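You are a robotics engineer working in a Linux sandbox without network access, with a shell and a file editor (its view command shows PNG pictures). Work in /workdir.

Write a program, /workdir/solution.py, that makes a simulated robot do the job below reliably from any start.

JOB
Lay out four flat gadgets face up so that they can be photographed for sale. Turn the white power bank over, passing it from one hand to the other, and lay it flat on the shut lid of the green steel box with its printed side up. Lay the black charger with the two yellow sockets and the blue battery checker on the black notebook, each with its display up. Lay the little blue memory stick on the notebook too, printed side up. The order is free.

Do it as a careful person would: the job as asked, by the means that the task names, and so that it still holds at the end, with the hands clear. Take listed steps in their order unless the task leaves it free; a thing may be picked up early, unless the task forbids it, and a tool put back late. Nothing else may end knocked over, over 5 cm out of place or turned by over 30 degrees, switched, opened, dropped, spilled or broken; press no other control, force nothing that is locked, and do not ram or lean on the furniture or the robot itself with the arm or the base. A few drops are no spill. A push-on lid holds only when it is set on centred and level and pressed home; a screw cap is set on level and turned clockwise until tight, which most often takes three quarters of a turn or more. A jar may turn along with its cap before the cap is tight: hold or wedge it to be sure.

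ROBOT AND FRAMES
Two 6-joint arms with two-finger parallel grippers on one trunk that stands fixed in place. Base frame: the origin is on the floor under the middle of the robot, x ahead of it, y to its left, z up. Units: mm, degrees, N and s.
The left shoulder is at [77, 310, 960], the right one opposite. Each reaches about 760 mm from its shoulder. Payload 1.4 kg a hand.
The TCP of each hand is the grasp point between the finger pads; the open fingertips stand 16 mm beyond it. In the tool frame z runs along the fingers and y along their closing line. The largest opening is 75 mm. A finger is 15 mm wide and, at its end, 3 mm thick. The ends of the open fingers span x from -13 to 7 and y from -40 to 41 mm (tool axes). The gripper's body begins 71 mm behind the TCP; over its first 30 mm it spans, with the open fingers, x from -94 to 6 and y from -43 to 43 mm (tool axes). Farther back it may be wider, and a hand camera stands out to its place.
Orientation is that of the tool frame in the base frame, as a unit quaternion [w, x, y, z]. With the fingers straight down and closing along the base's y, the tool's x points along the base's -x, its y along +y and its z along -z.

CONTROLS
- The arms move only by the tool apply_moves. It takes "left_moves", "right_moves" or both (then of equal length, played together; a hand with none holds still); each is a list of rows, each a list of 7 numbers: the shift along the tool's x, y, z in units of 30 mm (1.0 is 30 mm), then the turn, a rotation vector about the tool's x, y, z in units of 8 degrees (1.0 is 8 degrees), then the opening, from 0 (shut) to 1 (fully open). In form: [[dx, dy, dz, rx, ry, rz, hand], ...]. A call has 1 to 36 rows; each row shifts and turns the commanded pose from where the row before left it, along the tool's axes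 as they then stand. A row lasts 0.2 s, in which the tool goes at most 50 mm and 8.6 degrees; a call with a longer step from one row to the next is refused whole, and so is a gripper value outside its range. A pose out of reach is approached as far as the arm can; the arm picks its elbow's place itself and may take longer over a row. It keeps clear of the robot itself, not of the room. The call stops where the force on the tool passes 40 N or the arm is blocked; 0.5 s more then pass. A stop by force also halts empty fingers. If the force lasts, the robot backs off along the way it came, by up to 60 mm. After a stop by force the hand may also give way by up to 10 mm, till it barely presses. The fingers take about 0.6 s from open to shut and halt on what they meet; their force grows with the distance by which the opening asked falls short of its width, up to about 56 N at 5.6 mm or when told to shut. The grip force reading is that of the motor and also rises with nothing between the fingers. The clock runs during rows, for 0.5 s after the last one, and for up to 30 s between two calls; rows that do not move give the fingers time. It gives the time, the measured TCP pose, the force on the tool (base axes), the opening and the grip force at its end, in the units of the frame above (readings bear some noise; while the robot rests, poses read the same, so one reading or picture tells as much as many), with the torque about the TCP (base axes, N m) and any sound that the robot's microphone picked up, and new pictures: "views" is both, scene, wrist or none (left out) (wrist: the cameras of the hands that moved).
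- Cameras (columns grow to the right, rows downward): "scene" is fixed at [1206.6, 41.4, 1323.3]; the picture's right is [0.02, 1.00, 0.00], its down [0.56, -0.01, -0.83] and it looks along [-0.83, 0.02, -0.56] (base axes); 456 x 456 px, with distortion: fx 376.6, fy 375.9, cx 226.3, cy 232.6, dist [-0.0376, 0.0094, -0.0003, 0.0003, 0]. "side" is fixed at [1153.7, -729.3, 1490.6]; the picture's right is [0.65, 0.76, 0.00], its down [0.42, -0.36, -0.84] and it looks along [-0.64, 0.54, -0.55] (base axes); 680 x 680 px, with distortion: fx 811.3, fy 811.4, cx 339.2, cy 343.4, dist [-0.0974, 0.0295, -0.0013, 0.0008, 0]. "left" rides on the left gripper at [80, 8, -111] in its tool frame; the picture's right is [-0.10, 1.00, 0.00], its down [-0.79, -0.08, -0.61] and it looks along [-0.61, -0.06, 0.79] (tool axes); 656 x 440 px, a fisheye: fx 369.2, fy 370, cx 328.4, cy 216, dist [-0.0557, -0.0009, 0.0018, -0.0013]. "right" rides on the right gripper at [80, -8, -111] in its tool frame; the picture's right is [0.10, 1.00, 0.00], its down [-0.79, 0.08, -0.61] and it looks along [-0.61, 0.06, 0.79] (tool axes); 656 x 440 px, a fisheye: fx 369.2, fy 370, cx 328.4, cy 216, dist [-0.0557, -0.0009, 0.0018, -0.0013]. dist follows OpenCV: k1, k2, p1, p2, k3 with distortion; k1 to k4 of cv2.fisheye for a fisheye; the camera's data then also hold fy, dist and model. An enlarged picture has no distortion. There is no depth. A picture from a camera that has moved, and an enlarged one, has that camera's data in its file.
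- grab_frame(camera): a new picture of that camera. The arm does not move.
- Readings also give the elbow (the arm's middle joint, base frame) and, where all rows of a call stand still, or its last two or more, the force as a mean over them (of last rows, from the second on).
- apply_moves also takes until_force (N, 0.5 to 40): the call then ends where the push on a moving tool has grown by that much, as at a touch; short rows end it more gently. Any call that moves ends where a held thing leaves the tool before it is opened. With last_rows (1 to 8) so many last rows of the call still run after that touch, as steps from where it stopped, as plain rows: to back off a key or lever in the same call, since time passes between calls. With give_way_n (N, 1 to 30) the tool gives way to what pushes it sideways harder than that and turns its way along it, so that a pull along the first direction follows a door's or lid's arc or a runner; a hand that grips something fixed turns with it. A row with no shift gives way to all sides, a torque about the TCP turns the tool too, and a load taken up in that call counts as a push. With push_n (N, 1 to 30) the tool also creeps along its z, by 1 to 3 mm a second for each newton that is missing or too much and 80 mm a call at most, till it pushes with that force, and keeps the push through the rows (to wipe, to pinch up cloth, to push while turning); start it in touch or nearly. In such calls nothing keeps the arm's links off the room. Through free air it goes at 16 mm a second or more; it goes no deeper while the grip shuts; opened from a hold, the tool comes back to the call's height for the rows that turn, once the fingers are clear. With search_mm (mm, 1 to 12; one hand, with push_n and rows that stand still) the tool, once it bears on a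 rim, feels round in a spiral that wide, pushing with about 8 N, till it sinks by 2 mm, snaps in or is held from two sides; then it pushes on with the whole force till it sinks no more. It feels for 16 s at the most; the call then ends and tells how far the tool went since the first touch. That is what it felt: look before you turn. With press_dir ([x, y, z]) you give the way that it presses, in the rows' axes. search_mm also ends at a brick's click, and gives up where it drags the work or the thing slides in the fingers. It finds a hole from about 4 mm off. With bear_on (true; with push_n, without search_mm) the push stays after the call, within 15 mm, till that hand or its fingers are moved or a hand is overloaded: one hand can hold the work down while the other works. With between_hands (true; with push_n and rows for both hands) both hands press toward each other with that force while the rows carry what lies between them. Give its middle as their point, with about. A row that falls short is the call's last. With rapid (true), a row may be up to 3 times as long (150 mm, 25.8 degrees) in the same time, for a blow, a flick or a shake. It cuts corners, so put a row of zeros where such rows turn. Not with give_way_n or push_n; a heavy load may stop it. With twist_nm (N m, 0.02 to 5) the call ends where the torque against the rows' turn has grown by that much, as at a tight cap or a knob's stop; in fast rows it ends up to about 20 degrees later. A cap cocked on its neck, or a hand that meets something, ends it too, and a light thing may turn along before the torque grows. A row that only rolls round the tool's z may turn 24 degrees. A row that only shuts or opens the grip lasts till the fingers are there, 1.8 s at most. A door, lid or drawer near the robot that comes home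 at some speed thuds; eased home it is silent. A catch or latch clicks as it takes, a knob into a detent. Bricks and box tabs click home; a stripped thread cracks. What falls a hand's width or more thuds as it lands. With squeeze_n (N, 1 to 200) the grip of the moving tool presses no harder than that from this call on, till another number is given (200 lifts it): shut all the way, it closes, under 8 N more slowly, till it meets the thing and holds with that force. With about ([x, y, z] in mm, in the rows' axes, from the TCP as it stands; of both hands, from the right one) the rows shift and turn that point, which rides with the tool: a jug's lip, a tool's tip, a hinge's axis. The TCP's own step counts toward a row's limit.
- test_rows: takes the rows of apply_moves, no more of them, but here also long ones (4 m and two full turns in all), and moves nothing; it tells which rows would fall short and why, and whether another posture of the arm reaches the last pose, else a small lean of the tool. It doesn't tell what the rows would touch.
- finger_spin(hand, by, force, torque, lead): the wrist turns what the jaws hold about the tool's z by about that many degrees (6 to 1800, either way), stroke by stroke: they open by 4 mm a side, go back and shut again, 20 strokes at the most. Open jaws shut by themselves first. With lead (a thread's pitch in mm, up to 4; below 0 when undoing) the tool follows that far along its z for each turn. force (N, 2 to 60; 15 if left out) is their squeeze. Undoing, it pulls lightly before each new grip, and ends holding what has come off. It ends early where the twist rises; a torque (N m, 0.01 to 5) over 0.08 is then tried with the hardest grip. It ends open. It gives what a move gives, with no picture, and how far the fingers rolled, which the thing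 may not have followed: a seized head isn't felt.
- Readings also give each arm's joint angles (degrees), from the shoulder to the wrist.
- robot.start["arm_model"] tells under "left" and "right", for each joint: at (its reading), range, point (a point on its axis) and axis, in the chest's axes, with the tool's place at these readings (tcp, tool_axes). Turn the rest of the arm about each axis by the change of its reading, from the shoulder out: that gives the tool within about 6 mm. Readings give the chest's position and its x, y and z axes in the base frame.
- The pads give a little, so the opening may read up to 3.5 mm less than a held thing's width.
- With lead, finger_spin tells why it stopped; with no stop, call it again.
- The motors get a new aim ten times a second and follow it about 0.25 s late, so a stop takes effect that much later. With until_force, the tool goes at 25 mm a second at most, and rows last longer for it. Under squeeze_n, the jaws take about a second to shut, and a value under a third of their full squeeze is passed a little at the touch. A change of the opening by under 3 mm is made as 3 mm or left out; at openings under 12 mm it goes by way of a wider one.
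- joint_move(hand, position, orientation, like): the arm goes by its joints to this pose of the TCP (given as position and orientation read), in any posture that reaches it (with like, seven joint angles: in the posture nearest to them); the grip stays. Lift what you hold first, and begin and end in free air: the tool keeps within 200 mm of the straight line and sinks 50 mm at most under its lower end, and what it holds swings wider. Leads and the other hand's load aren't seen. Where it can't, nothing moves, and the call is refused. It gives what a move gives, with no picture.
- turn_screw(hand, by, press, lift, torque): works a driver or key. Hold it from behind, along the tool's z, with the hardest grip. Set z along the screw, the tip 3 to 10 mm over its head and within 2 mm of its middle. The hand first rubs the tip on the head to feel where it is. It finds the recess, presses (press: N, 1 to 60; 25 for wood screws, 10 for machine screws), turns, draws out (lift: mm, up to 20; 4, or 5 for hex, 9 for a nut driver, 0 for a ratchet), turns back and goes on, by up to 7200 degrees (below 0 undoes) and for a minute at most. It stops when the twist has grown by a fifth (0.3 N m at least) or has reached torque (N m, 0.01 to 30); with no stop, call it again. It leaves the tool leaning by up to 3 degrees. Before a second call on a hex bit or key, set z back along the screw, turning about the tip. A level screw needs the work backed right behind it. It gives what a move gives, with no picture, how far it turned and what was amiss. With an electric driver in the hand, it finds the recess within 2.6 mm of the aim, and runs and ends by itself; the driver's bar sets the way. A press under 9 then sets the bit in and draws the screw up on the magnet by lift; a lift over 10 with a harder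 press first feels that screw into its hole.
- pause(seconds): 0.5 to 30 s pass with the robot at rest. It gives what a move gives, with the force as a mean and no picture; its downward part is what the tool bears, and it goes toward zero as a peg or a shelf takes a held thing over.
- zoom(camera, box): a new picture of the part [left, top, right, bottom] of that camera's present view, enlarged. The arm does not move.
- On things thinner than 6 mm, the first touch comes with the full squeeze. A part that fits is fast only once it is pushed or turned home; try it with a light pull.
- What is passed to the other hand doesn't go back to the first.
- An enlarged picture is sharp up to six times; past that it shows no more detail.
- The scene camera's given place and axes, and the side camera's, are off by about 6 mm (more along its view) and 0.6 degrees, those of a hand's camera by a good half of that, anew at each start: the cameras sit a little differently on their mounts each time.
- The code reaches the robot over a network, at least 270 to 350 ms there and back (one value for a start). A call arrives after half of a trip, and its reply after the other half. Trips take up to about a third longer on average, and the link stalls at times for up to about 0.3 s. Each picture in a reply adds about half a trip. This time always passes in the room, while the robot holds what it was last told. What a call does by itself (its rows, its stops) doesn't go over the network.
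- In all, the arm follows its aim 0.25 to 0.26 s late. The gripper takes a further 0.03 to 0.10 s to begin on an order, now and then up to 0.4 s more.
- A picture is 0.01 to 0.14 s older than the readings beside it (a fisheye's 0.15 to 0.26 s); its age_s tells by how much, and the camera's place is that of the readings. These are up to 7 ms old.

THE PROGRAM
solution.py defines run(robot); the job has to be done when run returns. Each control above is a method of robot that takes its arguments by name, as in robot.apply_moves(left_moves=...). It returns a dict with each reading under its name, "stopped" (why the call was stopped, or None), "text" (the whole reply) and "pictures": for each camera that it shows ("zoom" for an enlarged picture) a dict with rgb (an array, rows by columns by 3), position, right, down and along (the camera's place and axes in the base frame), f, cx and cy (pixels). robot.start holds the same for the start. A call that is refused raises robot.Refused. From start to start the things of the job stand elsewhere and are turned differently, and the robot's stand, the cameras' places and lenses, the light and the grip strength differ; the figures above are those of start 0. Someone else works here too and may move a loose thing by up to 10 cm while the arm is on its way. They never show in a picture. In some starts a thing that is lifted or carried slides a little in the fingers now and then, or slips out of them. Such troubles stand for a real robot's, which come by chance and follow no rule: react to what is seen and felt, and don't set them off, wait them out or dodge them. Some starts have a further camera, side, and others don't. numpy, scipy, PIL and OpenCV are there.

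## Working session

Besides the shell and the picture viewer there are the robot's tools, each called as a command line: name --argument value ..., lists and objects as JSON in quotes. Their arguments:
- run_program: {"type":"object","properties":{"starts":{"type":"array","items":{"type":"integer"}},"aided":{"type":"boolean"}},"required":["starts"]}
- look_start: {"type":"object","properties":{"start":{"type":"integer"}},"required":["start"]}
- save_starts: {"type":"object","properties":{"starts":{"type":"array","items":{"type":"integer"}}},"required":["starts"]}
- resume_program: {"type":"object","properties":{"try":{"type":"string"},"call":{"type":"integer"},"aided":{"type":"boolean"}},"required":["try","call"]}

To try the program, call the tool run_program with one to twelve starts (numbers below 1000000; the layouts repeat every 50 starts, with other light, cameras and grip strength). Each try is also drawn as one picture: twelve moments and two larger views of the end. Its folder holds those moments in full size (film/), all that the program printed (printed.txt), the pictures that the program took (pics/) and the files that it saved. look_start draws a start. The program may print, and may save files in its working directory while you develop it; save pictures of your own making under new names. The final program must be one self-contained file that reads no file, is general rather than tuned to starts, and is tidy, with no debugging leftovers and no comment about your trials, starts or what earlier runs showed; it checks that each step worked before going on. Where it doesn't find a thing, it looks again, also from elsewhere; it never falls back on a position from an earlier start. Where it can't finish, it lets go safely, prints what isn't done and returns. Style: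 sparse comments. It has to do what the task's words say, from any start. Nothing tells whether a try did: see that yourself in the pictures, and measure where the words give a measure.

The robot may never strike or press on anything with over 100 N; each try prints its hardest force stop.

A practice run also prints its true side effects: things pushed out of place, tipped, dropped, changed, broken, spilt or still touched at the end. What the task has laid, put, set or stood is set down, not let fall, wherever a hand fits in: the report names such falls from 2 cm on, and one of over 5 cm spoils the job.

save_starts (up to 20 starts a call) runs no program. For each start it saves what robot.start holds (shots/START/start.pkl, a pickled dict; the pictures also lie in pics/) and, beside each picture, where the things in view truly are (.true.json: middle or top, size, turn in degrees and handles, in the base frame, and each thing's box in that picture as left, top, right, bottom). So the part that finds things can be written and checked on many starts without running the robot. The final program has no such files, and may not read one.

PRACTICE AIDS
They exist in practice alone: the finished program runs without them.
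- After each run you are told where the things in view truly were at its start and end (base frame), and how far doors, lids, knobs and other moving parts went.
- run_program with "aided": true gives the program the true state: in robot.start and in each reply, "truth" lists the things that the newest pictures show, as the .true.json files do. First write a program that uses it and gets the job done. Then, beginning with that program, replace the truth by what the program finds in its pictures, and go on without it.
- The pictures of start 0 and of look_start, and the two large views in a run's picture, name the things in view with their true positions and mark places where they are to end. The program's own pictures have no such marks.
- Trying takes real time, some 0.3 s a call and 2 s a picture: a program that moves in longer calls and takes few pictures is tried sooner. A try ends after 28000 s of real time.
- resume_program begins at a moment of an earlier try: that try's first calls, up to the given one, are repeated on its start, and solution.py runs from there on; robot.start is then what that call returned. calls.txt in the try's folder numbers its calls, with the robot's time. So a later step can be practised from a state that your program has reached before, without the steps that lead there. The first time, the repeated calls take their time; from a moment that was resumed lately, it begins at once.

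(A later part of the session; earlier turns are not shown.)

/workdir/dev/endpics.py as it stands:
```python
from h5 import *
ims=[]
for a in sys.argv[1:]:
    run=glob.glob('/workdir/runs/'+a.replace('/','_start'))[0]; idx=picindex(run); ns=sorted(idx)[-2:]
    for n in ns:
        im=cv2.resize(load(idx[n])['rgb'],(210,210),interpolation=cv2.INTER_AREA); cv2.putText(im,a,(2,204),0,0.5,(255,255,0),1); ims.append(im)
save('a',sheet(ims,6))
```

run_program --starts '[40,41,42,43,44,45,46,47,48,49]'

```text
start 40: the program ran to its end; ended at 247 s after 142 calls; force stops 0; side effects: none; picture: runs/040_start40/film.png
truly, at the start (base frame, mm): power bank middle [379.0, 42.0, 728.0], turned 87.0 degrees; battery box lid middle [369.0, 198.0, 792.0], turned to -0.0 degrees (shut 0.0, open 105.0); black dual charger middle [254.0, -370.0, 736.0], turned -81.0 degrees; notebook middle [500.0, -127.0, 726.0], turned -97.0 degrees; blue battery checker middle [266.0, -95.0, 729.0], turned 72.0 degrees; usb stick middle [358.0, -261.0, 724.0], turned 96.0 degrees; lid middle [535.0, 580.0, 930.0], turned -90.0 degrees; mug middle [535.0, 460.0, 767.0], turned 30.0 degrees; water bottle middle [535.0, 580.0, 826.0], turned -90.0 degrees; sponge middle [535.0, 350.0, 736.0]; dual charger current roller middle [274.0, -406.0, 751.0], turned to -0.0 degrees (shut 0.0, open 360.0); dual charger start key middle [254.0, -408.0, 753.0], slid to -0.0 (shut 0.0, open 2.0); dual charger store key middle [245.0, -410.0, 753.0], slid to -0.0 (shut 0.0, open 2.0); dual charger power inlet middle [286.0, -385.0, 734.0], slid to -0.0 (shut 0.0, open 0.0); green steel battery box middle [370.0, 194.0, 757.0], turned 0.0 degrees; battery checker socket middle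 [289.0, -103.0, 729.0], slid to -0.0 (shut 0.0, open 0.0)
truly, at the end (base frame, mm): power bank middle [373.0, 206.0, 801.0], turned -89.0 degrees; battery box lid middle [369.0, 198.0, 792.0], turned to -0.0 degrees (shut 0.0, open 105.0); black dual charger middle [469.0, -101.0, 749.0], turned -7.0 degrees; notebook middle [500.0, -127.0, 726.0], turned -97.0 degrees; blue battery checker middle [557.0, -148.0, 742.0], turned -97.0 degrees; usb stick middle [452.0, -170.0, 737.0], turned -7.0 degrees; battery box catch middle [370.0, 117.0, 799.0], turned to 0.0 degrees (shut 0.0, open 90.0); green steel battery box middle [370.0, 194.0, 757.0], turned 0.0 degrees; dual charger store key middle [505.0, -120.0, 766.0], slid to -0.0 (shut 0.0, open 2.0); sponge middle [535.0, 350.0, 736.0]; dual charger start key middle [506.0, -111.0, 766.0], slid to -0.0 (shut 0.0, open 2.0); kitchen scale middle [330.0, -600.0, 729.0], turned -90.0 degrees; mug middle [535.0, 460.0, 767.0], turned 30.0 degrees; blue flight battery middle [551.0, 228.0, 733.0], turned 3.0 degrees; dual charger current roller middle [508.0, -91.0, 764.0], turned to -0.0 degrees (shut 0.0, open 360.0); steel parts dish middle [555.0, -335.0, 741.0], turned -90.0 degrees
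truly, parts that move: battery box lid turns from 0 (shut) to 105 (open) degrees: -0 at the start, -0 to -0 on the way, -0 at the end; dual charger current roller turns from 0 (shut) to 360 (open) degrees: -0 at the start, -0 to -0 on the way, -0 at the end; dual charger start key slides from 0 (shut) to 2 (open) mm: -0 at the start, -0 to -0 on the way, -0 at the end; dual charger store key slides from 0 (shut) to 2 (open) mm: -0 at the start, -0 to -0 on the way, -0 at the end; dual charger power inlet slides from 0 (shut) to 0 (open) mm: -0 at the start, -0 to -0 on the way, -0 at the end; battery checker socket slides from 0 (shut) to 0 (open) mm: -0 at the start, -0 to 0.3 on the way, -0 at the end; battery box catch turns from 0 (shut) to 90 (open) degrees: 0 at the start, 0 to 0 on the way, 0 at the end; dual charger left socket slides from 0 (shut) to 0 (open) mm: -0 at the start, -0 to -0 on the way, -0 at the end
Done: all four things lie in their places.

start 41: the program ran to its end; ended at 269 s after 149 calls; force stops 0; side effects: none; picture: runs/040_start41/film.png
truly, at the start (base frame, mm): power bank middle [376.0, 127.0, 737.0], turned 99.0 degrees; battery box lid middle [369.0, 248.0, 792.0], turned to -0.0 degrees (shut 0.0, open 105.0); black dual charger middle [307.0, -314.0, 736.0], turned -30.0 degrees; notebook middle [465.0, -102.0, 726.0], turned 93.0 degrees; blue battery checker middle [371.0, 61.0, 729.0], turned 19.0 degrees; usb stick middle [439.0, -343.0, 724.0], turned -86.0 degrees; battery box catch middle [370.0, 167.0, 799.0], turned to 0.0 degrees (shut 0.0, open 90.0); battery checker socket middle [379.0, 38.0, 729.0], slid to -0.0 (shut 0.0, open 0.0); dual charger current roller middle [347.0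, -321.0, 751.0], turned to -0.0 degrees (shut 0.0, open 360.0); dual charger power inlet middle [339.0, -298.0, 734.0], slid to -0.0 (shut 0.0, open 0.0); dual charger start key middle [337.0, -338.0, 753.0], slid to -0.0 (shut 0.0, open 2.0); green steel battery box middle [370.0, 244.0, 757.0], turned 0.0 degrees; dual charger store key middle [333.0, -346.0, 753.0], slid to -0.0 (shut 0.0, open 2.0); purple flight battery middle [551.0, 82.0, 733.0], turned -4.0 degrees; steel parts dish middle [555.0, -285.0, 741.0], turned -90.0 degrees; orange flight battery middle [551.0, 148.0, 733.0], turned 1.0 degrees
truly, at the end (base frame, mm): power bank middle [365.0, 255.0, 801.0], turned -89.0 degrees; battery box lid middle [369.0, 248.0, 792.0], turned to -0.0 degrees (shut 0.0, open 105.0); black dual charger middle [521.0, -98.0, 749.0], turned -88.0 degrees; notebook middle [465.0, -102.0, 726.0], turned 93.0 degrees; blue battery checker middle [427.0, -75.0, 742.0], turned 3.0 degrees; usb stick middle [421.0, -143.0, 737.0], turned 3.0 degrees; battery box catch middle [370.0, 167.0, 799.0], turned to 0.0 degrees (shut 0.0, open 90.0); green steel battery box middle [370.0, 244.0, 757.0], turned 0.0 degrees; battery checker socket middle [428.0, -99.0, 742.0], slid to -0.0 (shut 0.0, open 0.0); kitchen scale middle [330.0, -550.0, 729.0], turned -90.0 degrees; dual charger store key middle [508.0, -136.0, 766.0], slid to -0.0 (shut 0.0, open 2.0); kitchen scale tare button middle [244.0, -605.0, 739.0], slid to -0.0 (shut 0.0, open 2.0); dual charger start key middle [517.0, -136.0, 766.0], slid to -0.0 (shut 0.0, open 2.0); dual charger right socket middle [492.0, -112.0, 747.0], slid to -0.0 (shut 0.0, open 0.0); blue flight battery middle [551.0, 278.0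, 733.0], turned 3.0 degrees; sponge middle [535.0, 400.0, 736.0]
truly, parts that move: battery box lid turns from 0 (shut) to 105 (open) degrees: -0 at the start, -0 to -0 on the way, -0 at the end; battery box catch turns from 0 (shut) to 90 (open) degrees: 0 at the start, 0 to 0 on the way, 0 at the end; battery checker socket slides from 0 (shut) to 0 (open) mm: -0 at the start, -0 to 0.3 on the way, -0 at the end; dual charger current roller turns from 0 (shut) to 360 (open) degrees: -0 at the start, -0 to -0 on the way, -0 at the end; dual charger power inlet slides from 0 (shut) to 0 (open) mm: -0 at the start, -0 to -0 on the way, -0 at the end; dual charger start key slides from 0 (shut) to 2 (open) mm: -0 at the start, -0 to -0 on the way, -0 at the end; dual charger store key slides from 0 (shut) to 2 (open) mm: -0 at the start, -0 to -0 on the way, -0 at the end; kitchen scale tare button slides from 0 (shut) to 2 (open) mm: -0 at the start, -0 to -0 on the way, -0 at the end
Done: all four things lie in their places.

start 42: the program ran to its end; ended at 327 s after 187 calls; force stops 0; side effects: none; picture: runs/040_start42/film.png
truly, at the start (base frame, mm): power bank middle [429.0, 92.0, 728.0], turned 87.0 degrees; battery box lid middle [419.0, 248.0, 792.0], turned to -0.0 degrees (shut 0.0, open 105.0); black dual charger middle [325.0, -270.0, 736.0], turned 117.0 degrees; notebook middle [543.0, -81.0, 726.0], turned 80.0 degrees; blue battery checker middle [330.0, 43.0, 729.0], turned -59.0 degrees; usb stick middle [462.0, -353.0, 724.0], turned 153.0 degrees; battery box catch middle [420.0, 167.0, 799.0], turned to 0.0 degrees (shut 0.0, open 90.0); battery checker socket middle [309.0, 31.0, 729.0], slid to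 -0.0 (shut 0.0, open 0.0); dual charger store key middle [321.0, -229.0, 753.0], slid to -0.0 (shut 0.0, open 2.0); dual charger start key middle [312.0, -234.0, 753.0], slid to -0.0 (shut 0.0, open 2.0); dual charger current roller middle [295.0, -243.0, 751.0], turned to -0.0 degrees (shut 0.0, open 360.0); green steel battery box middle [420.0, 244.0, 757.0], turned 0.0 degrees; dual charger right socket middle [345.0, -244.0, 734.0], slid to -0.0 (shut 0.0, open 0.0); dual charger left socket middle [358.0, -269.0, 734.0], slid to -0.0 (shut 0.0, open 0.0); purple flight battery middle [601.0, 82.0, 733.0], turned -4.0 degrees; orange flight battery middle [601.0, 148.0, 733.0], turned 1.0 degrees
truly, at the end (base frame, mm): power bank middle [420.0, 257.0, 801.0], turned -89.0 degrees; battery box lid middle [419.0, 248.0, 792.0], turned to -0.0 degrees (shut 0.0, open 105.0); black dual charger middle [496.0, -71.0, 749.0], turned -101.0 degrees; notebook middle [543.0, -81.0, 726.0], turned 80.0 degrees; blue battery checker middle [586.0, -80.0, 742.0], turned 169.0 degrees; usb stick middle [581.0, -136.0, 737.0], turned 170.0 degrees; battery box catch middle [420.0, 167.0, 799.0], turned to 0.0 degrees (shut 0.0, open 90.0); green steel battery box middle [420.0, 244.0, 757.0], turned 0.0 degrees; dual charger store key middle [474.0, -105.0, 766.0], slid to -0.0 (shut 0.0, open 2.0); kitchen scale middle [380.0, -550.0, 729.0], turned -90.0 degrees; dual charger start key middle [483.0, -107.0, 766.0], slid to -0.0 (shut 0.0, open 2.0); kitchen scale tare button middle [294.0, -605.0, 739.0], slid to -0.0 (shut 0.0, open 2.0); dual charger current roller middle [502.0, -111.0, 764.0], turned to -0.0 degrees (shut 0.0, open 360.0); dual charger right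 socket middle [464.0, -79.0, 747.0], slid to -0.0 (shut 0.0, open 0.0); dual charger left socket middle [469.0, -51.0, 747.0], slid to -0.0 (shut 0.0, open 0.0); dual charger power inlet middle [521.0, -95.0, 747.0], slid to -0.0 (shut 0.0, open 0.0)
truly, parts that move: battery box lid turns from 0 (shut) to 105 (open) degrees: -0 at the start, -0 to -0 on the way, -0 at the end; battery box catch turns from 0 (shut) to 90 (open) degrees: 0 at the start, 0 to 0 on the way, 0 at the end; battery checker socket slides from 0 (shut) to 0 (open) mm: -0 at the start, -0 to -0 on the way, -0 at the end; dual charger store key slides from 0 (shut) to 2 (open) mm: -0 at the start, -0 to -0 on the way, -0 at the end; dual charger start key slides from 0 (shut) to 2 (open) mm: -0 at the start, -0 to -0 on the way, -0 at the end; dual charger current roller turns from 0 (shut) to 360 (open) degrees: -0 at the start, -0 to -0 on the way, -0 at the end; dual charger right socket slides from 0 (shut) to 0 (open) mm: -0 at the start, -0 to 0.3 on the way, -0 at the end; dual charger left socket slides from 0 (shut) to 0 (open) mm: -0 at the start, -0 to 0.3 on the way, -0 at the end
Setback: the power bank was moved
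Setback: the right arm was stopped: stopped in row 6 (right hand): the held thing left the tool; the commanded pose is now the measured one
Done: all four things lie in their places.

start 43: the program ran to its end; ended at 253 s after 144 calls; force stops 0; side effects: none; picture: runs/040_start43/film.png
truly, at the start (base frame, mm): power bank middle [379.0, 92.0, 728.0], turned 87.0 degrees; battery box lid middle [369.0, 248.0, 792.0], turned to -0.0 degrees (shut 0.0, open 105.0); black dual charger middle [328.0, -298.0, 736.0], turned 8.0 degrees; notebook middle [503.0, -77.0, 726.0], turned -61.0 degrees; blue battery checker middle [289.0, -180.0, 729.0], turned 46.0 degrees; usb stick middle [432.0, -354.0, 724.0], turned 133.0 degrees; mug middle [535.0, 510.0, 767.0], turned 30.0 degrees; lid middle [535.0, 630.0, 930.0], turned -90.0 degrees; battery checker socket middle [306.0, -197.0, 729.0], slid to -0.0 (shut 0.0, open 0.0); dual charger current roller middle [364.0, -279.0, 751.0], turned to -0.0 degrees (shut 0.0, open 360.0); sponge middle [535.0, 400.0, 736.0]; dual charger start key middle [366.0, -298.0, 753.0], slid to -0.0 (shut 0.0, open 2.0); water bottle middle [535.0, 630.0, 826.0], turned -90.0 degrees; dual charger store key middle [368.0, -307.0, 753.0], slid to -0.0 (shut 0.0, open 2.0); green steel battery box middle [370.0, 244.0, 757.0], turned 0.0 degrees; dual charger left socket middle [318.0, -329.0, 734.0], slid to -0.0 (shut 0.0, open 0.0)
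truly, at the end (base frame, mm): power bank middle [367.0, 252.0, 801.0], turned -89.0 degrees; battery box lid middle [369.0, 248.0, 792.0], turned to -0.0 degrees (shut 0.0, open 105.0); black dual charger middle [453.0, -110.0, 749.0], turned 118.0 degrees; notebook middle [503.0, -77.0, 726.0], turned -62.0 degrees; blue battery checker middle [514.0, -42.0, 742.0], turned 28.0 degrees; usb stick middle [540.0, -114.0, 737.0], turned -151.0 degrees; battery box catch middle [370.0, 167.0, 799.0], turned to 0.0 degrees (shut 0.0, open 90.0); green steel battery box middle [370.0, 244.0, 757.0], turned 0.0 degrees; dual charger power inlet middle [418.0, -106.0, 747.0], slid to -0.0 (shut 0.0, open 0.0); dual charger current roller middle [423.0, -83.0, 764.0], turned to -0.0 degrees (shut 0.0, open 360.0); kitchen scale middle [330.0, -550.0, 729.0], turned -90.0 degrees; dual charger start key middle [440.0, -74.0, 766.0], slid to -0.0 (shut 0.0, open 2.0); dual charger store key middle [448.0, -69.0, 766.0], slid to -0.0 (shut 0.0, open 2.0); kitchen scale tare button middle [244.0, -605.0, 739.0], slid to -0.0 (shut 0.0, open 2.0); blue flight battery middle [551.0, 279.0, 733.0], turned 3.0 degrees; dual charger left socket middle [486.0, -109.0, 747.0], slid to -0.0 (shut 0.0, open 0.0)
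truly, parts that move: battery box lid turns from 0 (shut) to 105 (open) degrees: -0 at the start, -0 to -0 on the way, -0 at the end; battery checker socket slides from 0 (shut) to 0 (open) mm: -0 at the start, -0 to 0.3 on the way, -0 at the end; dual charger current roller turns from 0 (shut) to 360 (open) degrees: -0 at the start, -0 to -0 on the way, -0 at the end; dual charger start key slides from 0 (shut) to 2 (open) mm: -0 at the start, -0 to -0 on the way, -0 at the end; dual charger store key slides from 0 (shut) to 2 (open) mm: -0 at the start, -0 to -0 on the way, -0 at the end; dual charger left socket slides from 0 (shut) to 0 (open) mm: -0 at the start, -0 to 0.3 on the way, -0 at the end; battery box catch turns from 0 (shut) to 90 (open) degrees: 0 at the start, 0 to 0 on the way, 0 at the end; dual charger right socket slides from 0 (shut) to 0 (open) mm: -0 at the start, -0 to 0.3 on the way, -0 at the end
Done: all four things lie in their places.

start 44: the program ran to its end; ended at 265 s after 145 calls; force stops 0; side effects: none; picture: runs/040_start44/film.png
truly, at the start (base frame, mm): power bank middle [434.0, 62.0, 737.0], turned 83.0 degrees; battery box lid middle [419.0, 198.0, 792.0], turned to -0.0 degrees (shut 0.0, open 105.0); black dual charger middle [305.0, -292.0, 736.0], turned 96.0 degrees; notebook middle [558.0, -159.0, 726.0], turned -84.0 degrees; blue battery checker middle [400.0, -6.0, 729.0], turned -159.0 degrees; usb stick middle [459.0, -432.0, 724.0], turned -146.0 degrees; battery box catch middle [420.0, 117.0, 799.0], turned to 0.0 degrees (shut 0.0, open 90.0); dual charger start key middle [306.0, -254.0, 753.0], slid to -0.0 (shut 0.0, open 2.0); dual charger store key middle [316.0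, -253.0, 753.0], slid to -0.0 (shut 0.0, open 2.0); dual charger current roller middle [287.0, -256.0, 751.0], turned to -0.0 degrees (shut 0.0, open 360.0); battery checker socket middle [392.0, 17.0, 729.0], slid to -0.0 (shut 0.0, open 0.0); dual charger right socket middle [333.0, -275.0, 734.0], slid to -0.0 (shut 0.0, open 0.0); green steel battery box middle [420.0, 194.0, 757.0], turned 0.0 degrees; dual charger left socket middle [336.0, -303.0, 734.0], slid to -0.0 (shut 0.0, open 0.0); orange flight battery middle [601.0, 98.0, 733.0], turned 1.0 degrees; purple flight battery middle [601.0, 32.0, 733.0], turned -4.0 degrees
truly, at the end (base frame, mm): power bank middle [415.0, 204.0, 801.0], turned -89.0 degrees; battery box lid middle [419.0, 198.0, 792.0], turned to -0.0 degrees (shut 0.0, open 105.0); black dual charger middle [504.0, -169.0, 749.0], turned 95.0 degrees; notebook middle [558.0, -159.0, 726.0], turned -84.0 degrees; blue battery checker middle [603.0, -183.0, 742.0], turned -174.0 degrees; usb stick middle [578.0, -120.0, 737.0], turned -174.0 degrees; battery box catch middle [420.0, 117.0, 799.0], turned to 0.0 degrees (shut 0.0, open 90.0); green steel battery box middle [420.0, 194.0, 757.0], turned 0.0 degrees; dual charger power inlet middle [473.0, -152.0, 747.0], slid to -0.0 (shut 0.0, open 0.0); dual charger current roller middle [487.0, -133.0, 764.0], turned to -0.0 degrees (shut 0.0, open 360.0); dual charger start key middle [507.0, -131.0, 766.0], slid to -0.0 (shut 0.0, open 2.0); dual charger store key middle [516.0, -130.0, 766.0], slid to -0.0 (shut 0.0, open 2.0); dual charger left socket middle [535.0, -181.0, 747.0], slid to -0.0 (shut 0.0, open 0.0); dual charger right socket middle [533.0, -153.0, 747.0], slid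 to -0.0 (shut 0.0, open 0.0); kitchen scale middle [380.0, -600.0, 729.0], turned -90.0 degrees; kitchen scale tare button middle [294.0, -655.0, 739.0], slid to -0.0 (shut 0.0, open 2.0)
truly, parts that move: battery box lid turns from 0 (shut) to 105 (open) degrees: -0 at the start, -0 to -0 on the way, -0 at the end; battery box catch turns from 0 (shut) to 90 (open) degrees: 0 at the start, 0 to 0 on the way, 0 at the end; dual charger start key slides from 0 (shut) to 2 (open) mm: -0 at the start, -0 to -0 on the way, -0 at the end; dual charger store key slides from 0 (shut) to 2 (open) mm: -0 at the start, -0 to -0 on the way, -0 at the end; dual charger current roller turns from 0 (shut) to 360 (open) degrees: -0 at the start, -0 to -0 on the way, -0 at the end; battery checker socket slides from 0 (shut) to 0 (open) mm: -0 at the start, -0 to -0 on the way, -0 at the end; dual charger right socket slides from 0 (shut) to 0 (open) mm: -0 at the start, -0 to 0.3 on the way, -0 at the end; dual charger left socket slides from 0 (shut) to 0 (open) mm: -0 at the start, -0 to 0.3 on the way, -0 at the end
Done: all four things lie in their places.

start 45: the program ran to its end; ended at 255 s after 148 calls; force stops 0; side effects: none; picture: runs/040_start45/film.png
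truly, at the start (base frame, mm): power bank middle [479.0, 92.0, 728.0], turned 87.0 degrees; battery box lid middle [469.0, 248.0, 792.0], turned to -0.0 degrees (shut 0.0, open 105.0); black dual charger middle [433.0, -322.0, 736.0], turned -73.0 degrees; notebook middle [578.0, -105.0, 726.0], turned -86.0 degrees; blue battery checker middle [402.0, -78.0, 729.0], turned -3.0 degrees; usb stick middle [534.0, -368.0, 724.0], turned -58.0 degrees; dual charger current roller middle [457.0, -354.0, 751.0], turned to -0.0 degrees (shut 0.0, open 360.0); battery checker socket middle [401.0, -103.0, 729.0], slid to -0.0 (shut 0.0, open 0.0); dual charger power inlet middle [467.0, -332.0, 734.0], slid to -0.0 (shut 0.0, open 0.0); green steel battery box middle [470.0, 244.0, 757.0], turned 0.0 degrees; battery box catch middle [470.0, 167.0, 799.0], turned to 0.0 degrees (shut 0.0, open 90.0); lid middle [635.0, 630.0, 930.0], turned -90.0 degrees; mug middle [635.0, 510.0, 767.0], turned 30.0 degrees; kitchen scale middle [430.0, -550.0, 729.0], turned -90.0 degrees; sponge middle [635.0, 400.0, 736.0]; steel parts dish middle [655.0, -285.0, 741.0], turned -90.0 degrees
truly, at the end (base frame, mm): power bank middle [469.0, 254.0, 801.0], turned -90.0 degrees; battery box lid middle [469.0, 248.0, 792.0], turned to -0.0 degrees (shut 0.0, open 105.0); black dual charger middle [610.0, -132.0, 749.0], turned 4.0 degrees; notebook middle [578.0, -105.0, 726.0], turned -86.0 degrees; blue battery checker middle [510.0, -131.0, 742.0], turned 94.0 degrees; usb stick middle [521.0, -69.0, 737.0], turned 3.0 degrees; battery box catch middle [470.0, 167.0, 799.0], turned to 0.0 degrees (shut 0.0, open 90.0); green steel battery box middle [470.0, 244.0, 757.0],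 turned 0.0 degrees; kitchen scale tare button middle [344.0, -605.0, 739.0], slid to -0.0 (shut 0.0, open 2.0); kitchen scale middle [430.0, -550.0, 729.0], turned -90.0 degrees; battery checker socket middle [534.0, -130.0, 742.0], slid to -0.0 (shut 0.0, open 0.0)
truly, parts that move: battery box lid turns from 0 (shut) to 105 (open) degrees: -0 at the start, -0 to -0 on the way, -0 at the end; dual charger current roller turns from 0 (shut) to 360 (open) degrees: -0 at the start, -0 to -0 on the way, -0 at the end; battery checker socket slides from 0 (shut) to 0 (open) mm: -0 at the start, -0 to 0.3 on the way, -0 at the end; dual charger power inlet slides from 0 (shut) to 0 (open) mm: -0 at the start, -0 to -0 on the way, -0 at the end; battery box catch turns from 0 (shut) to 90 (open) degrees: 0 at the start, 0 to 0 on the way, 0 at the end; kitchen scale tare button slides from 0 (shut) to 2 (open) mm: -0 at the start, -0 to -0 on the way, -0 at the end; dual charger store key slides from 0 (shut) to 2 (open) mm: -0 at the start, -0 to -0 on the way, -0 at the end; dual charger start key slides from 0 (shut) to 2 (open) mm: -0 at the start, -0 to -0 on the way, -0 at the end
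Done: all four things lie in their places.

start 46: the program ran to its end; ended at 241 s after 141 calls; force stops 0; side effects: none; picture: runs/040_start46/film.png
truly, at the start (base frame, mm): power bank middle [479.0, 92.0, 728.0], turned 87.0 degrees; battery box lid middle [469.0, 248.0, 792.0], turned to -0.0 degrees (shut 0.0, open 105.0); black dual charger middle [357.0, -323.0, 736.0], turned 43.0 degrees; notebook middle [602.0, -75.0, 726.0], turned -13.0 degrees; blue battery checker middle [406.0, 11.0, 729.0], turned 94.0 degrees; usb stick middle [432.0, -180.0, 724.0], turned 0.0 degrees; dual charger current roller middle [375.0, -287.0, 751.0], turned to -0.0 degrees (shut 0.0, open 360.0); dual charger power inlet middle [351.0, -288.0, 734.0], slid to -0.0 (shut 0.0, open 0.0); battery box catch middle [470.0, 167.0, 799.0], turned to 0.0 degrees (shut 0.0, open 90.0); dual charger right socket middle [387.0, -335.0, 734.0], slid to -0.0 (shut 0.0, open 0.0); dual charger left socket middle [367.0, -354.0, 734.0], slid to -0.0 (shut 0.0, open 0.0); green steel battery box middle [470.0, 244.0, 757.0], turned 0.0 degrees; battery checker socket middle [430.0, 12.0, 729.0], slid to -0.0 (shut 0.0, open 0.0); steel parts dish middle [655.0, -285.0, 741.0], turned -90.0 degrees; orange flight battery middle [651.0, 148.0, 733.0], turned 1.0 degrees; purple flight battery middle [651.0, 82.0, 733.0], turned -4.0 degrees
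truly, at the end (base frame, mm): power bank middle [470.0, 253.0, 801.0], turned -90.0 degrees; battery box lid middle [469.0, 248.0, 792.0], turned to -0.0 degrees (shut 0.0, open 105.0); black dual charger middle [607.0, -54.0, 749.0], turned -13.0 degrees; notebook middle [602.0, -75.0, 726.0], turned -13.0 degrees; blue battery checker middle [611.0, -133.0, 742.0], turned -12.0 degrees; usb stick middle [546.0, -125.0, 737.0], turned 77.0 degrees; battery box catch middle [470.0, 167.0, 799.0], turned to 0.0 degrees (shut 0.0, open 90.0); green steel battery box middle [470.0, 244.0, 757.0], turned 0.0 degrees; kitchen scale tare button middle [344.0, -605.0, 739.0], slid to -0.0 (shut 0.0, open 2.0); kitchen scale middle [430.0, -550.0, 729.0], turned -90.0 degrees
truly, parts that move: battery box lid turns from 0 (shut) to 105 (open) degrees: -0 at the start, -0 to -0 on the way, -0 at the end; dual charger current roller turns from 0 (shut) to 360 (open) degrees: -0 at the start, -0 to -0 on the way, -0 at the end; dual charger power inlet slides from 0 (shut) to 0 (open) mm: -0 at the start, -0 to -0 on the way, -0 at the end; battery box catch turns from 0 (shut) to 90 (open) degrees: 0 at the start, 0 to 0 on the way, 0 at the end; dual charger right socket slides from 0 (shut) to 0 (open) mm: -0 at the start, -0 to 0.3 on the way, -0 at the end; dual charger left socket slides from 0 (shut) to 0 (open) mm: -0 at the start, -0 to 0.3 on the way, -0 at the end; battery checker socket slides from 0 (shut) to 0 (open) mm: -0 at the start, -0 to 0.3 on the way, -0 at the end; kitchen scale tare button slides from 0 (shut) to 2 (open) mm: -0 at the start, -0 to -0 on the way, -0 at the end
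Done: all four things lie in their places.

start 47: the program ran to its end; ended at 269 s after 160 calls; force stops 0; side effects: none; picture: runs/040_start47/film.png
truly, at the start (base frame, mm): power bank middle [429.0, 92.0, 728.0], turned 87.0 degrees; battery box lid middle [419.0, 248.0, 792.0], turned to -0.0 degrees (shut 0.0, open 105.0); black dual charger middle [304.0, -209.0, 736.0], turned 78.0 degrees; notebook middle [517.0, -65.0, 726.0], turned 91.0 degrees; blue battery checker middle [298.0, 25.0, 729.0], turned -25.0 degrees; usb stick middle [432.0, -309.0, 724.0], turned -125.0 degrees; battery box catch middle [420.0, 167.0, 799.0], turned to 0.0 degrees (shut 0.0, open 90.0); dual charger store key middle [326.0, -175.0, 753.0], slid to -0.0 (shut 0.0, open 2.0); dual charger start key middle [317.0, -173.0, 753.0], slid to -0.0 (shut 0.0, open 2.0); dual charger current roller middle [298.0, -169.0, 751.0], turned to -0.0 degrees (shut 0.0, open 360.0); green steel battery box middle [420.0, 244.0, 757.0], turned 0.0 degrees; dual charger right socket middle [336.0, -202.0, 734.0], slid to -0.0 (shut 0.0, open 0.0); dual charger left socket middle [330.0, -229.0, 734.0], slid to -0.0 (shut 0.0, open 0.0); dual charger power inlet middle [279.0, -184.0, 734.0], slid to -0.0 (shut 0.0, open 0.0); battery checker socket middle [287.0, 3.0, 729.0], slid to -0.0 (shut 0.0, open 0.0); orange flight battery middle [601.0, 148.0, 733.0], turned 1.0 degrees
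truly, at the end (base frame, mm): power bank middle [420.0, 257.0, 801.0], turned -90.0 degrees; battery box lid middle [419.0, 248.0, 792.0], turned to -0.0 degrees (shut 0.0, open 105.0); black dual charger middle [541.0, -63.0, 749.0], turned -90.0 degrees; notebook middle [517.0, -65.0, 726.0], turned 91.0 degrees; blue battery checker middle [449.0, -43.0, 742.0], turned 90.0 degrees; usb stick middle [456.0, -111.0, 737.0], turned -179.0 degrees; battery box catch middle [420.0, 167.0, 799.0], turned to 0.0 degrees (shut 0.0, open 90.0); green steel battery box middle [420.0, 244.0, 757.0], turned 0.0 degrees; kitchen scale middle [380.0, -550.0, 729.0], turned -90.0 degrees; kitchen scale tare button middle [294.0, -605.0, 739.0], slid to -0.0 (shut 0.0, open 2.0); dual charger store key middle [526.0, -101.0, 766.0], slid to -0.0 (shut 0.0, open 2.0); dual charger start key middle [535.0, -101.0, 766.0], slid to -0.0 (shut 0.0, open 2.0); battery checker socket middle [474.0, -43.0, 742.0], slid to -0.0 (shut 0.0, open 0.0); dual charger right socket middle [511.0, -77.0, 747.0], slid to -0.0 (shut 0.0, open 0.0); blue flight battery middle [601.0, 278.0, 733.0], turned 3.0 degrees; dual charger current roller middle [555.0, -101.0, 764.0], turned to -0.0 degrees (shut 0.0, open 360.0)
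truly, parts that move: battery box lid turns from 0 (shut) to 105 (open) degrees: -0 at the start, -0 to -0 on the way, -0 at the end; battery box catch turns from 0 (shut) to 90 (open) degrees: 0 at the start, 0 to 0 on the way, 0 at the end; dual charger store key slides from 0 (shut) to 2 (open) mm: -0 at the start, -0 to -0 on the way, -0 at the end; dual charger start key slides from 0 (shut) to 2 (open) mm: -0 at the start, -0 to -0 on the way, -0 at the end; dual charger current roller turns from 0 (shut) to 360 (open) degrees: -0 at the start, -0 to -0 on the way, -0 at the end; dual charger right socket slides from 0 (shut) to 0 (open) mm: -0 at the start, -0 to 0.3 on the way, -0 at the end; dual charger left socket slides from 0 (shut) to 0 (open) mm: -0 at the start, -0 to 0.3 on the way, -0 at the end; dual charger power inlet slides from 0 (shut) to 0 (open) mm: -0 at the start, -0 to -0 on the way, -0 at the end
Setback: the memory stick was moved
Done: all four things lie in their places.

start 48: the program ran to its end; ended at 250 s after 150 calls; force stops 0; side effects: none; picture: runs/040_start48/film.png
truly, at the start (base frame, mm): power bank middle [479.0, 92.0, 728.0], turned 87.0 degrees; battery box lid middle [469.0, 248.0, 792.0], turned to -0.0 degrees (shut 0.0, open 105.0); black dual charger middle [398.0, -127.0, 736.0], turned 10.0 degrees; notebook middle [630.0, -101.0, 726.0], turned 94.0 degrees; blue battery checker middle [403.0, -26.0, 729.0], turned 144.0 degrees; usb stick middle [506.0, -313.0, 724.0], turned -39.0 degrees; dual charger current roller middle [433.0, -107.0, 751.0], turned to -0.0 degrees (shut 0.0, open 360.0); dual charger start key middle [436.0, -126.0, 753.0], slid to -0.0 (shut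 0.0, open 2.0); dual charger store key middle [438.0, -135.0, 753.0], slid to -0.0 (shut 0.0, open 2.0); dual charger left socket middle [389.0, -158.0, 734.0], slid to -0.0 (shut 0.0, open 0.0); dual charger power inlet middle [412.0, -95.0, 734.0], slid to -0.0 (shut 0.0, open 0.0); dual charger right socket middle [416.0, -154.0, 734.0], slid to -0.0 (shut 0.0, open 0.0); battery checker socket middle [418.0, -7.0, 729.0], slid to -0.0 (shut 0.0, open 0.0); lid middle [635.0, 630.0, 930.0], turned -90.0 degrees; mug middle [635.0, 510.0, 767.0], turned 30.0 degrees; green steel battery box middle [470.0, 244.0, 757.0], turned 0.0 degrees
truly, at the end (base frame, mm): power bank middle [470.0, 252.0, 801.0], turned -88.0 degrees; battery box lid middle [469.0, 248.0, 792.0], turned to -0.0 degrees (shut 0.0, open 105.0); black dual charger middle [661.0, -118.0, 749.0], turned 4.0 degrees; notebook middle [630.0, -101.0, 726.0], turned 94.0 degrees; blue battery checker middle [558.0, -126.0, 742.0], turned 93.0 degrees; usb stick middle [574.0, -54.0, 737.0], turned 4.0 degrees; battery box catch middle [470.0, 167.0, 799.0], turned to 0.0 degrees (shut 0.0, open 90.0); green steel battery box middle [470.0, 244.0, 757.0], turned 0.0 degrees; kitchen scale middle [430.0, -550.0, 729.0], turned -90.0 degrees; kitchen scale tare button middle [344.0, -605.0, 739.0], slid to -0.0 (shut 0.0, open 2.0)
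truly, parts that move: battery box lid turns from 0 (shut) to 105 (open) degrees: -0 at the start, -0 to -0 on the way, -0 at the end; dual charger current roller turns from 0 (shut) to 360 (open) degrees: -0 at the start, -0 to -0 on the way, -0 at the end; dual charger start key slides from 0 (shut) to 2 (open) mm: -0 at the start, -0 to -0 on the way, -0 at the end; dual charger store key slides from 0 (shut) to 2 (open) mm: -0 at the start, -0 to -0 on the way, -0 at the end; dual charger left socket slides from 0 (shut) to 0 (open) mm: -0 at the start, -0 to 0.3 on the way, -0 at the end; dual charger power inlet slides from 0 (shut) to 0 (open) mm: -0 at the start, -0 to -0 on the way, -0 at the end; dual charger right socket slides from 0 (shut) to 0 (open) mm: -0 at the start, -0 to 0.3 on the way, -0 at the end; battery checker socket slides from 0 (shut) to 0 (open) mm: -0 at the start, -0 to -0 on the way, -0 at the end
Done: all four things lie in their places.

start 49: the program ran to its end; ended at 258 s after 144 calls; force stops 0; side effects: none; picture: runs/040_start49/film.png
truly, at the start (base frame, mm): power bank middle [429.0, 42.0, 728.0], turned 87.0 degrees; battery box lid middle [419.0, 198.0, 792.0], turned to -0.0 degrees (shut 0.0, open 105.0); black dual charger middle [324.0, -156.0, 736.0], turned 25.0 degrees; notebook middle [540.0, -170.0, 726.0], turned -90.0 degrees; blue battery checker middle [321.0, -24.0, 729.0], turned -65.0 degrees; usb stick middle [443.0, -278.0, 724.0], turned 161.0 degrees; battery box catch middle [420.0, 117.0, 799.0], turned to 0.0 degrees (shut 0.0, open 90.0); battery checker socket middle [299.0, -34.0, 729.0], slid to -0.0 (shut 0.0, open 0.0); green steel battery box middle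 [420.0, 194.0, 757.0], turned 0.0 degrees; dual charger start key middle [361.0, -145.0, 753.0], slid to -0.0 (shut 0.0, open 2.0); dual charger current roller middle [353.0, -128.0, 751.0], turned to -0.0 degrees (shut 0.0, open 360.0); dual charger store key middle [365.0, -154.0, 753.0], slid to -0.0 (shut 0.0, open 2.0); dual charger power inlet middle [330.0, -121.0, 734.0], slid to -0.0 (shut 0.0, open 0.0); dual charger left socket middle [323.0, -189.0, 734.0], slid to -0.0 (shut 0.0, open 0.0); dual charger right socket middle [349.0, -177.0, 734.0], slid to -0.0 (shut 0.0, open 0.0); orange flight battery middle [601.0, 98.0, 733.0], turned 1.0 degrees
truly, at the end (base frame, mm): power bank middle [416.0, 206.0, 801.0], turned -90.0 degrees; battery box lid middle [419.0, 198.0, 792.0], turned to -0.0 degrees (shut 0.0, open 105.0); black dual charger middle [563.0, -178.0, 749.0], turned -91.0 degrees; notebook middle [540.0, -170.0, 726.0], turned -90.0 degrees; blue battery checker middle [470.0, -158.0, 742.0], turned 90.0 degrees; usb stick middle [473.0, -229.0, 737.0], turned 180.0 degrees; battery box catch middle [420.0, 117.0, 799.0], turned to 0.0 degrees (shut 0.0, open 90.0); green steel battery box middle [420.0, 194.0, 757.0], turned 0.0 degrees; kitchen scale tare button middle [294.0, -655.0, 739.0], slid to -0.0 (shut 0.0, open 2.0); kitchen scale middle [380.0, -600.0, 729.0], turned -90.0 degrees; sponge middle [585.0, 350.0, 736.0]; mug middle [585.0, 460.0, 767.0], turned 30.0 degrees; blue flight battery middle [601.0, 228.0, 733.0], turned 3.0 degrees
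truly, parts that move: battery box lid turns from 0 (shut) to 105 (open) degrees: -0 at the start, -0 to -0 on the way, -0 at the end; battery box catch turns from 0 (shut) to 90 (open) degrees: 0 at the start, 0 to 0 on the way, 0 at the end; battery checker socket slides from 0 (shut) to 0 (open) mm: -0 at the start, -0 to 0.3 on the way, -0 at the end; dual charger start key slides from 0 (shut) to 2 (open) mm: -0 at the start, -0 to -0 on the way, -0 at the end; dual charger current roller turns from 0 (shut) to 360 (open) degrees: -0 at the start, -0 to -0 on the way, -0 at the end; dual charger store key slides from 0 (shut) to 2 (open) mm: -0 at the start, -0 to -0 on the way, -0 at the end; dual charger power inlet slides from 0 (shut) to 0 (open) mm: -0 at the start, -0 to -0 on the way, -0 at the end; dual charger left socket slides from 0 (shut) to 0 (open) mm: -0 at the start, -0 to 0.3 on the way, -0 at the end
Done: all four things lie in their places.
```

```bash
cd /workdir && python3 dev/endpics.py 040/40 040/41 040/42 040/43 040/44 040/45 040/46 040/47 040/48 040/49; python3 - <<'E'
import numpy as np
# start: notebook, charger, checker, stick, lid, bank as (x, y, turn), from the run's true end poses
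R={40:[(500,-127,-97),(469,-101,-7),(557,-148,-97),(452,-170,-7),(369,198,0),(373,206,-89)],
41:[(465,-102,93),(521,-98,-88),(427,-75,3),(421,-143,3),(369,248,0),(365,255,-89)],
42:[(543,-81,80),(496,-71,-101),(586,-80,169),(581,-136,170),(419,248,0),(420,257,-89)],
43:[(503,-77,-62),(453,-110,118),(514,-42,28),(540,-114,-151),(369,248,0),(367,252,-89)],
44:[(558,-159,-84),(504,-169,95),(603,-183,-174),(578,-120,-174),(419,198,0),(415,204,-89)],
45:[(578,-105,-86),(610,-132,4),(510,-131,94),(521,-69,3),(469,248,0),(469,254,-90)],
46:[(602,-75,-13),(607,-54,-13),(611,-133,-12),(546,-125,77),(469,248,0),(470,253,-90)],
47:[(517,-65,91),(541,-63,-90),(449,-43,90),(456,-111,-179),(419,248,0),(420,257,-90)],
48:[(630,-101,94),(661,-118,4),(558,-126,93),(574,-54,4),(469,248,0),(470,252,-88)],
49:[(540,-170,-90),(563,-178,-91),(470,-158,90),(473,-229,180),(419,198,0),(416,206,-90)]}
def rot(a): a=np.radians(a); return np.array([[np.cos(a),-np.sin(a)],[np.sin(a),np.cos(a)]])
def inset(t,size,s,ssize):
    c=np.array([[1,1],[1,-1],[-1,1],[-1,-1]])*np.array(size)/2@rot(t[2]).T+t[:2]
    return (np.array(ssize)/2-np.abs((c-s[:2])@rot(s[2]))).min()
for k,(nb,ch,ck,st,lid,bk) in R.items():
    print(k,[round(inset(t,s,nb,(148,210))) for t,s in((ch,(102,58)),(ck,(84,50)),(st,(58,18)))],round(inset(bk,(68,140),lid,(234,150))))
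E
md5sum solution.py runs/040_start40/solution.py; grep -c "" runs/040_start42/calls.txt
```

```text
40 [20, 18, 16] 32
41 [19, 20, 26] 33
42 [21, 20, 17] 31
43 [16, 23, 14] 36
44 [18, 20, 28] 34
45 [16, 10, 21] 35
46 [23, 10, 15] 36
47 [21, 8, 14] 32
48 [24, 6, 14] 35
49 [15, 10, 6] 33
3a28ba651ee496680dae3b00b605fc6b  solution.py
3a28ba651ee496680dae3b00b605fc6b  runs/040_start40/solution.py
187
```

View /workdir/v/a.png

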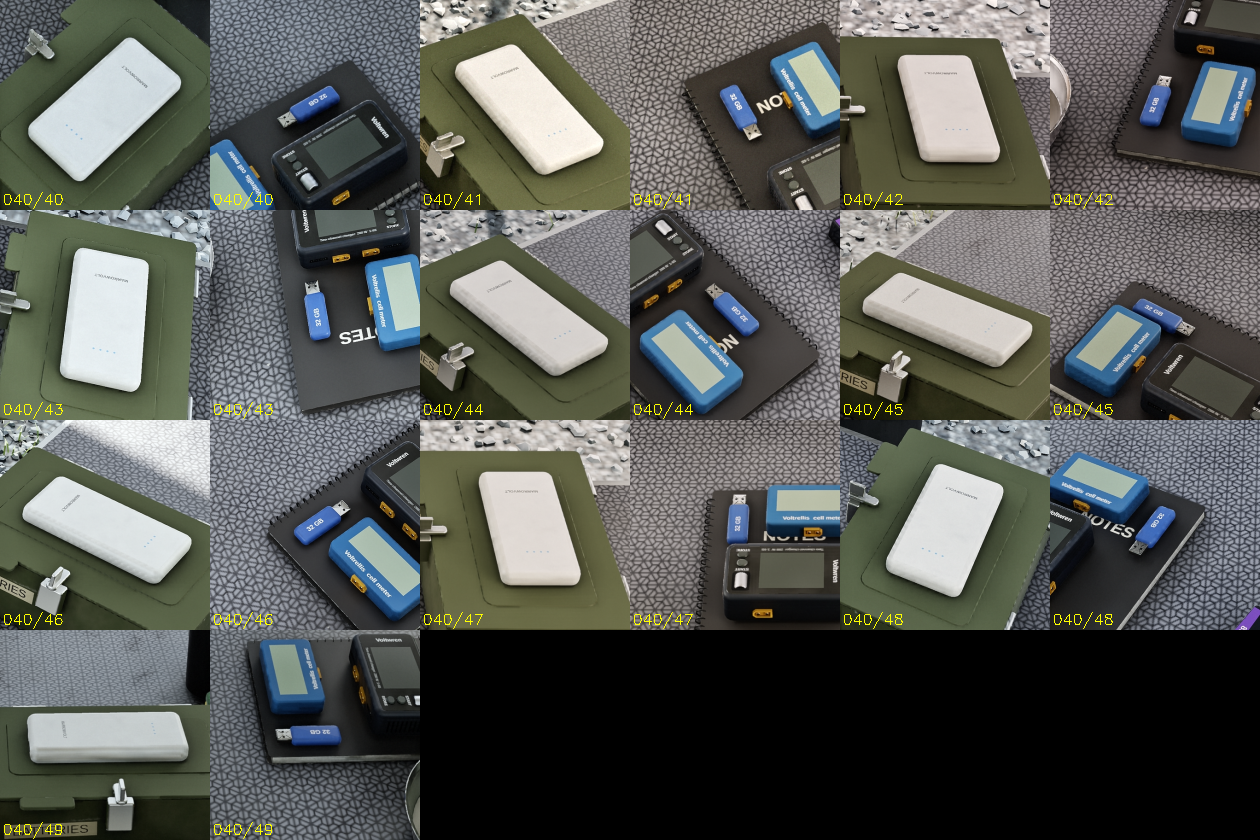

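View /workdir/runs/040_start42/film.png

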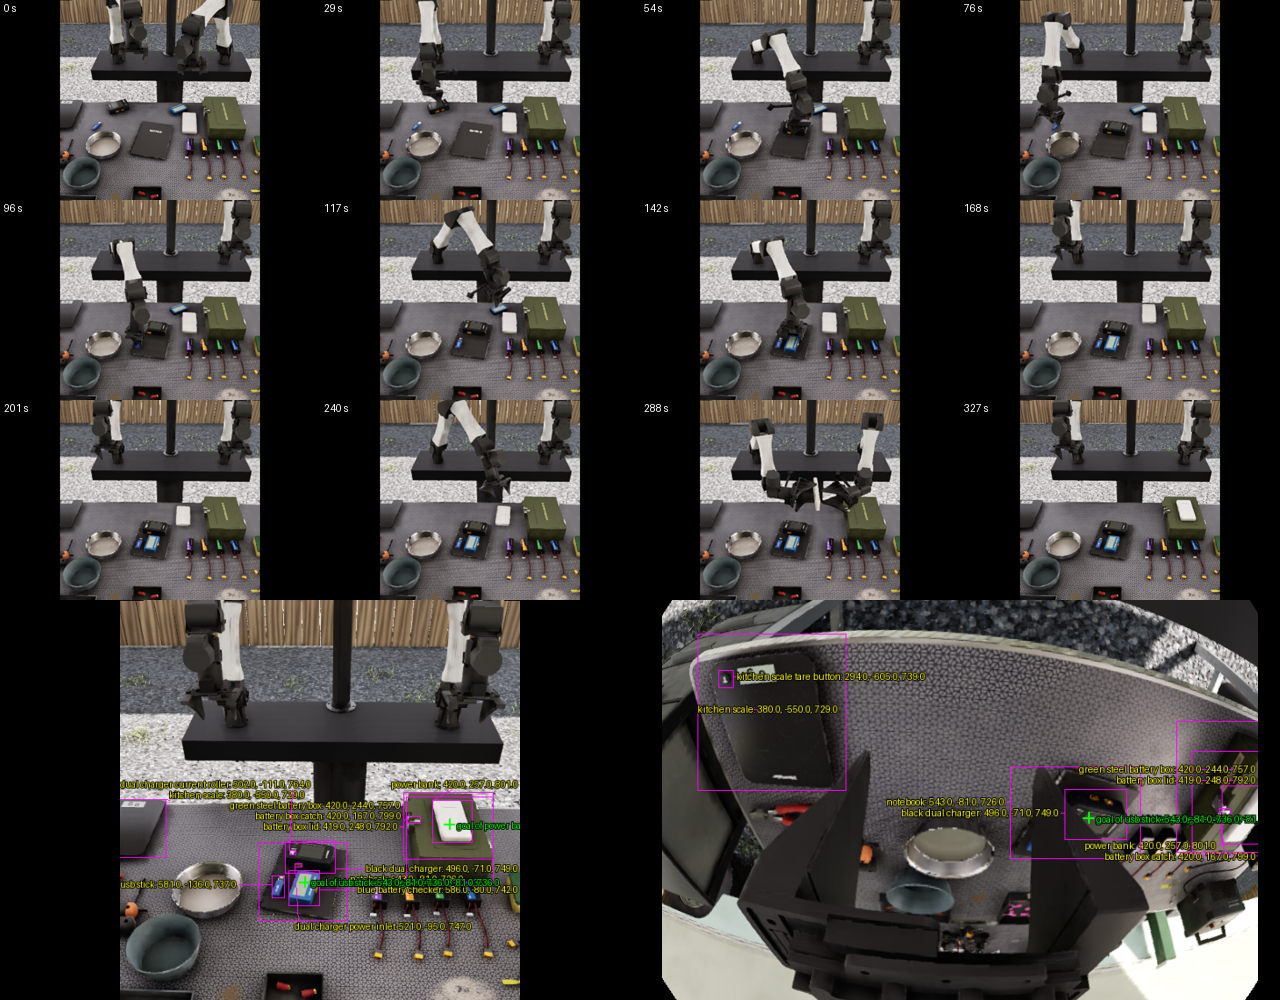

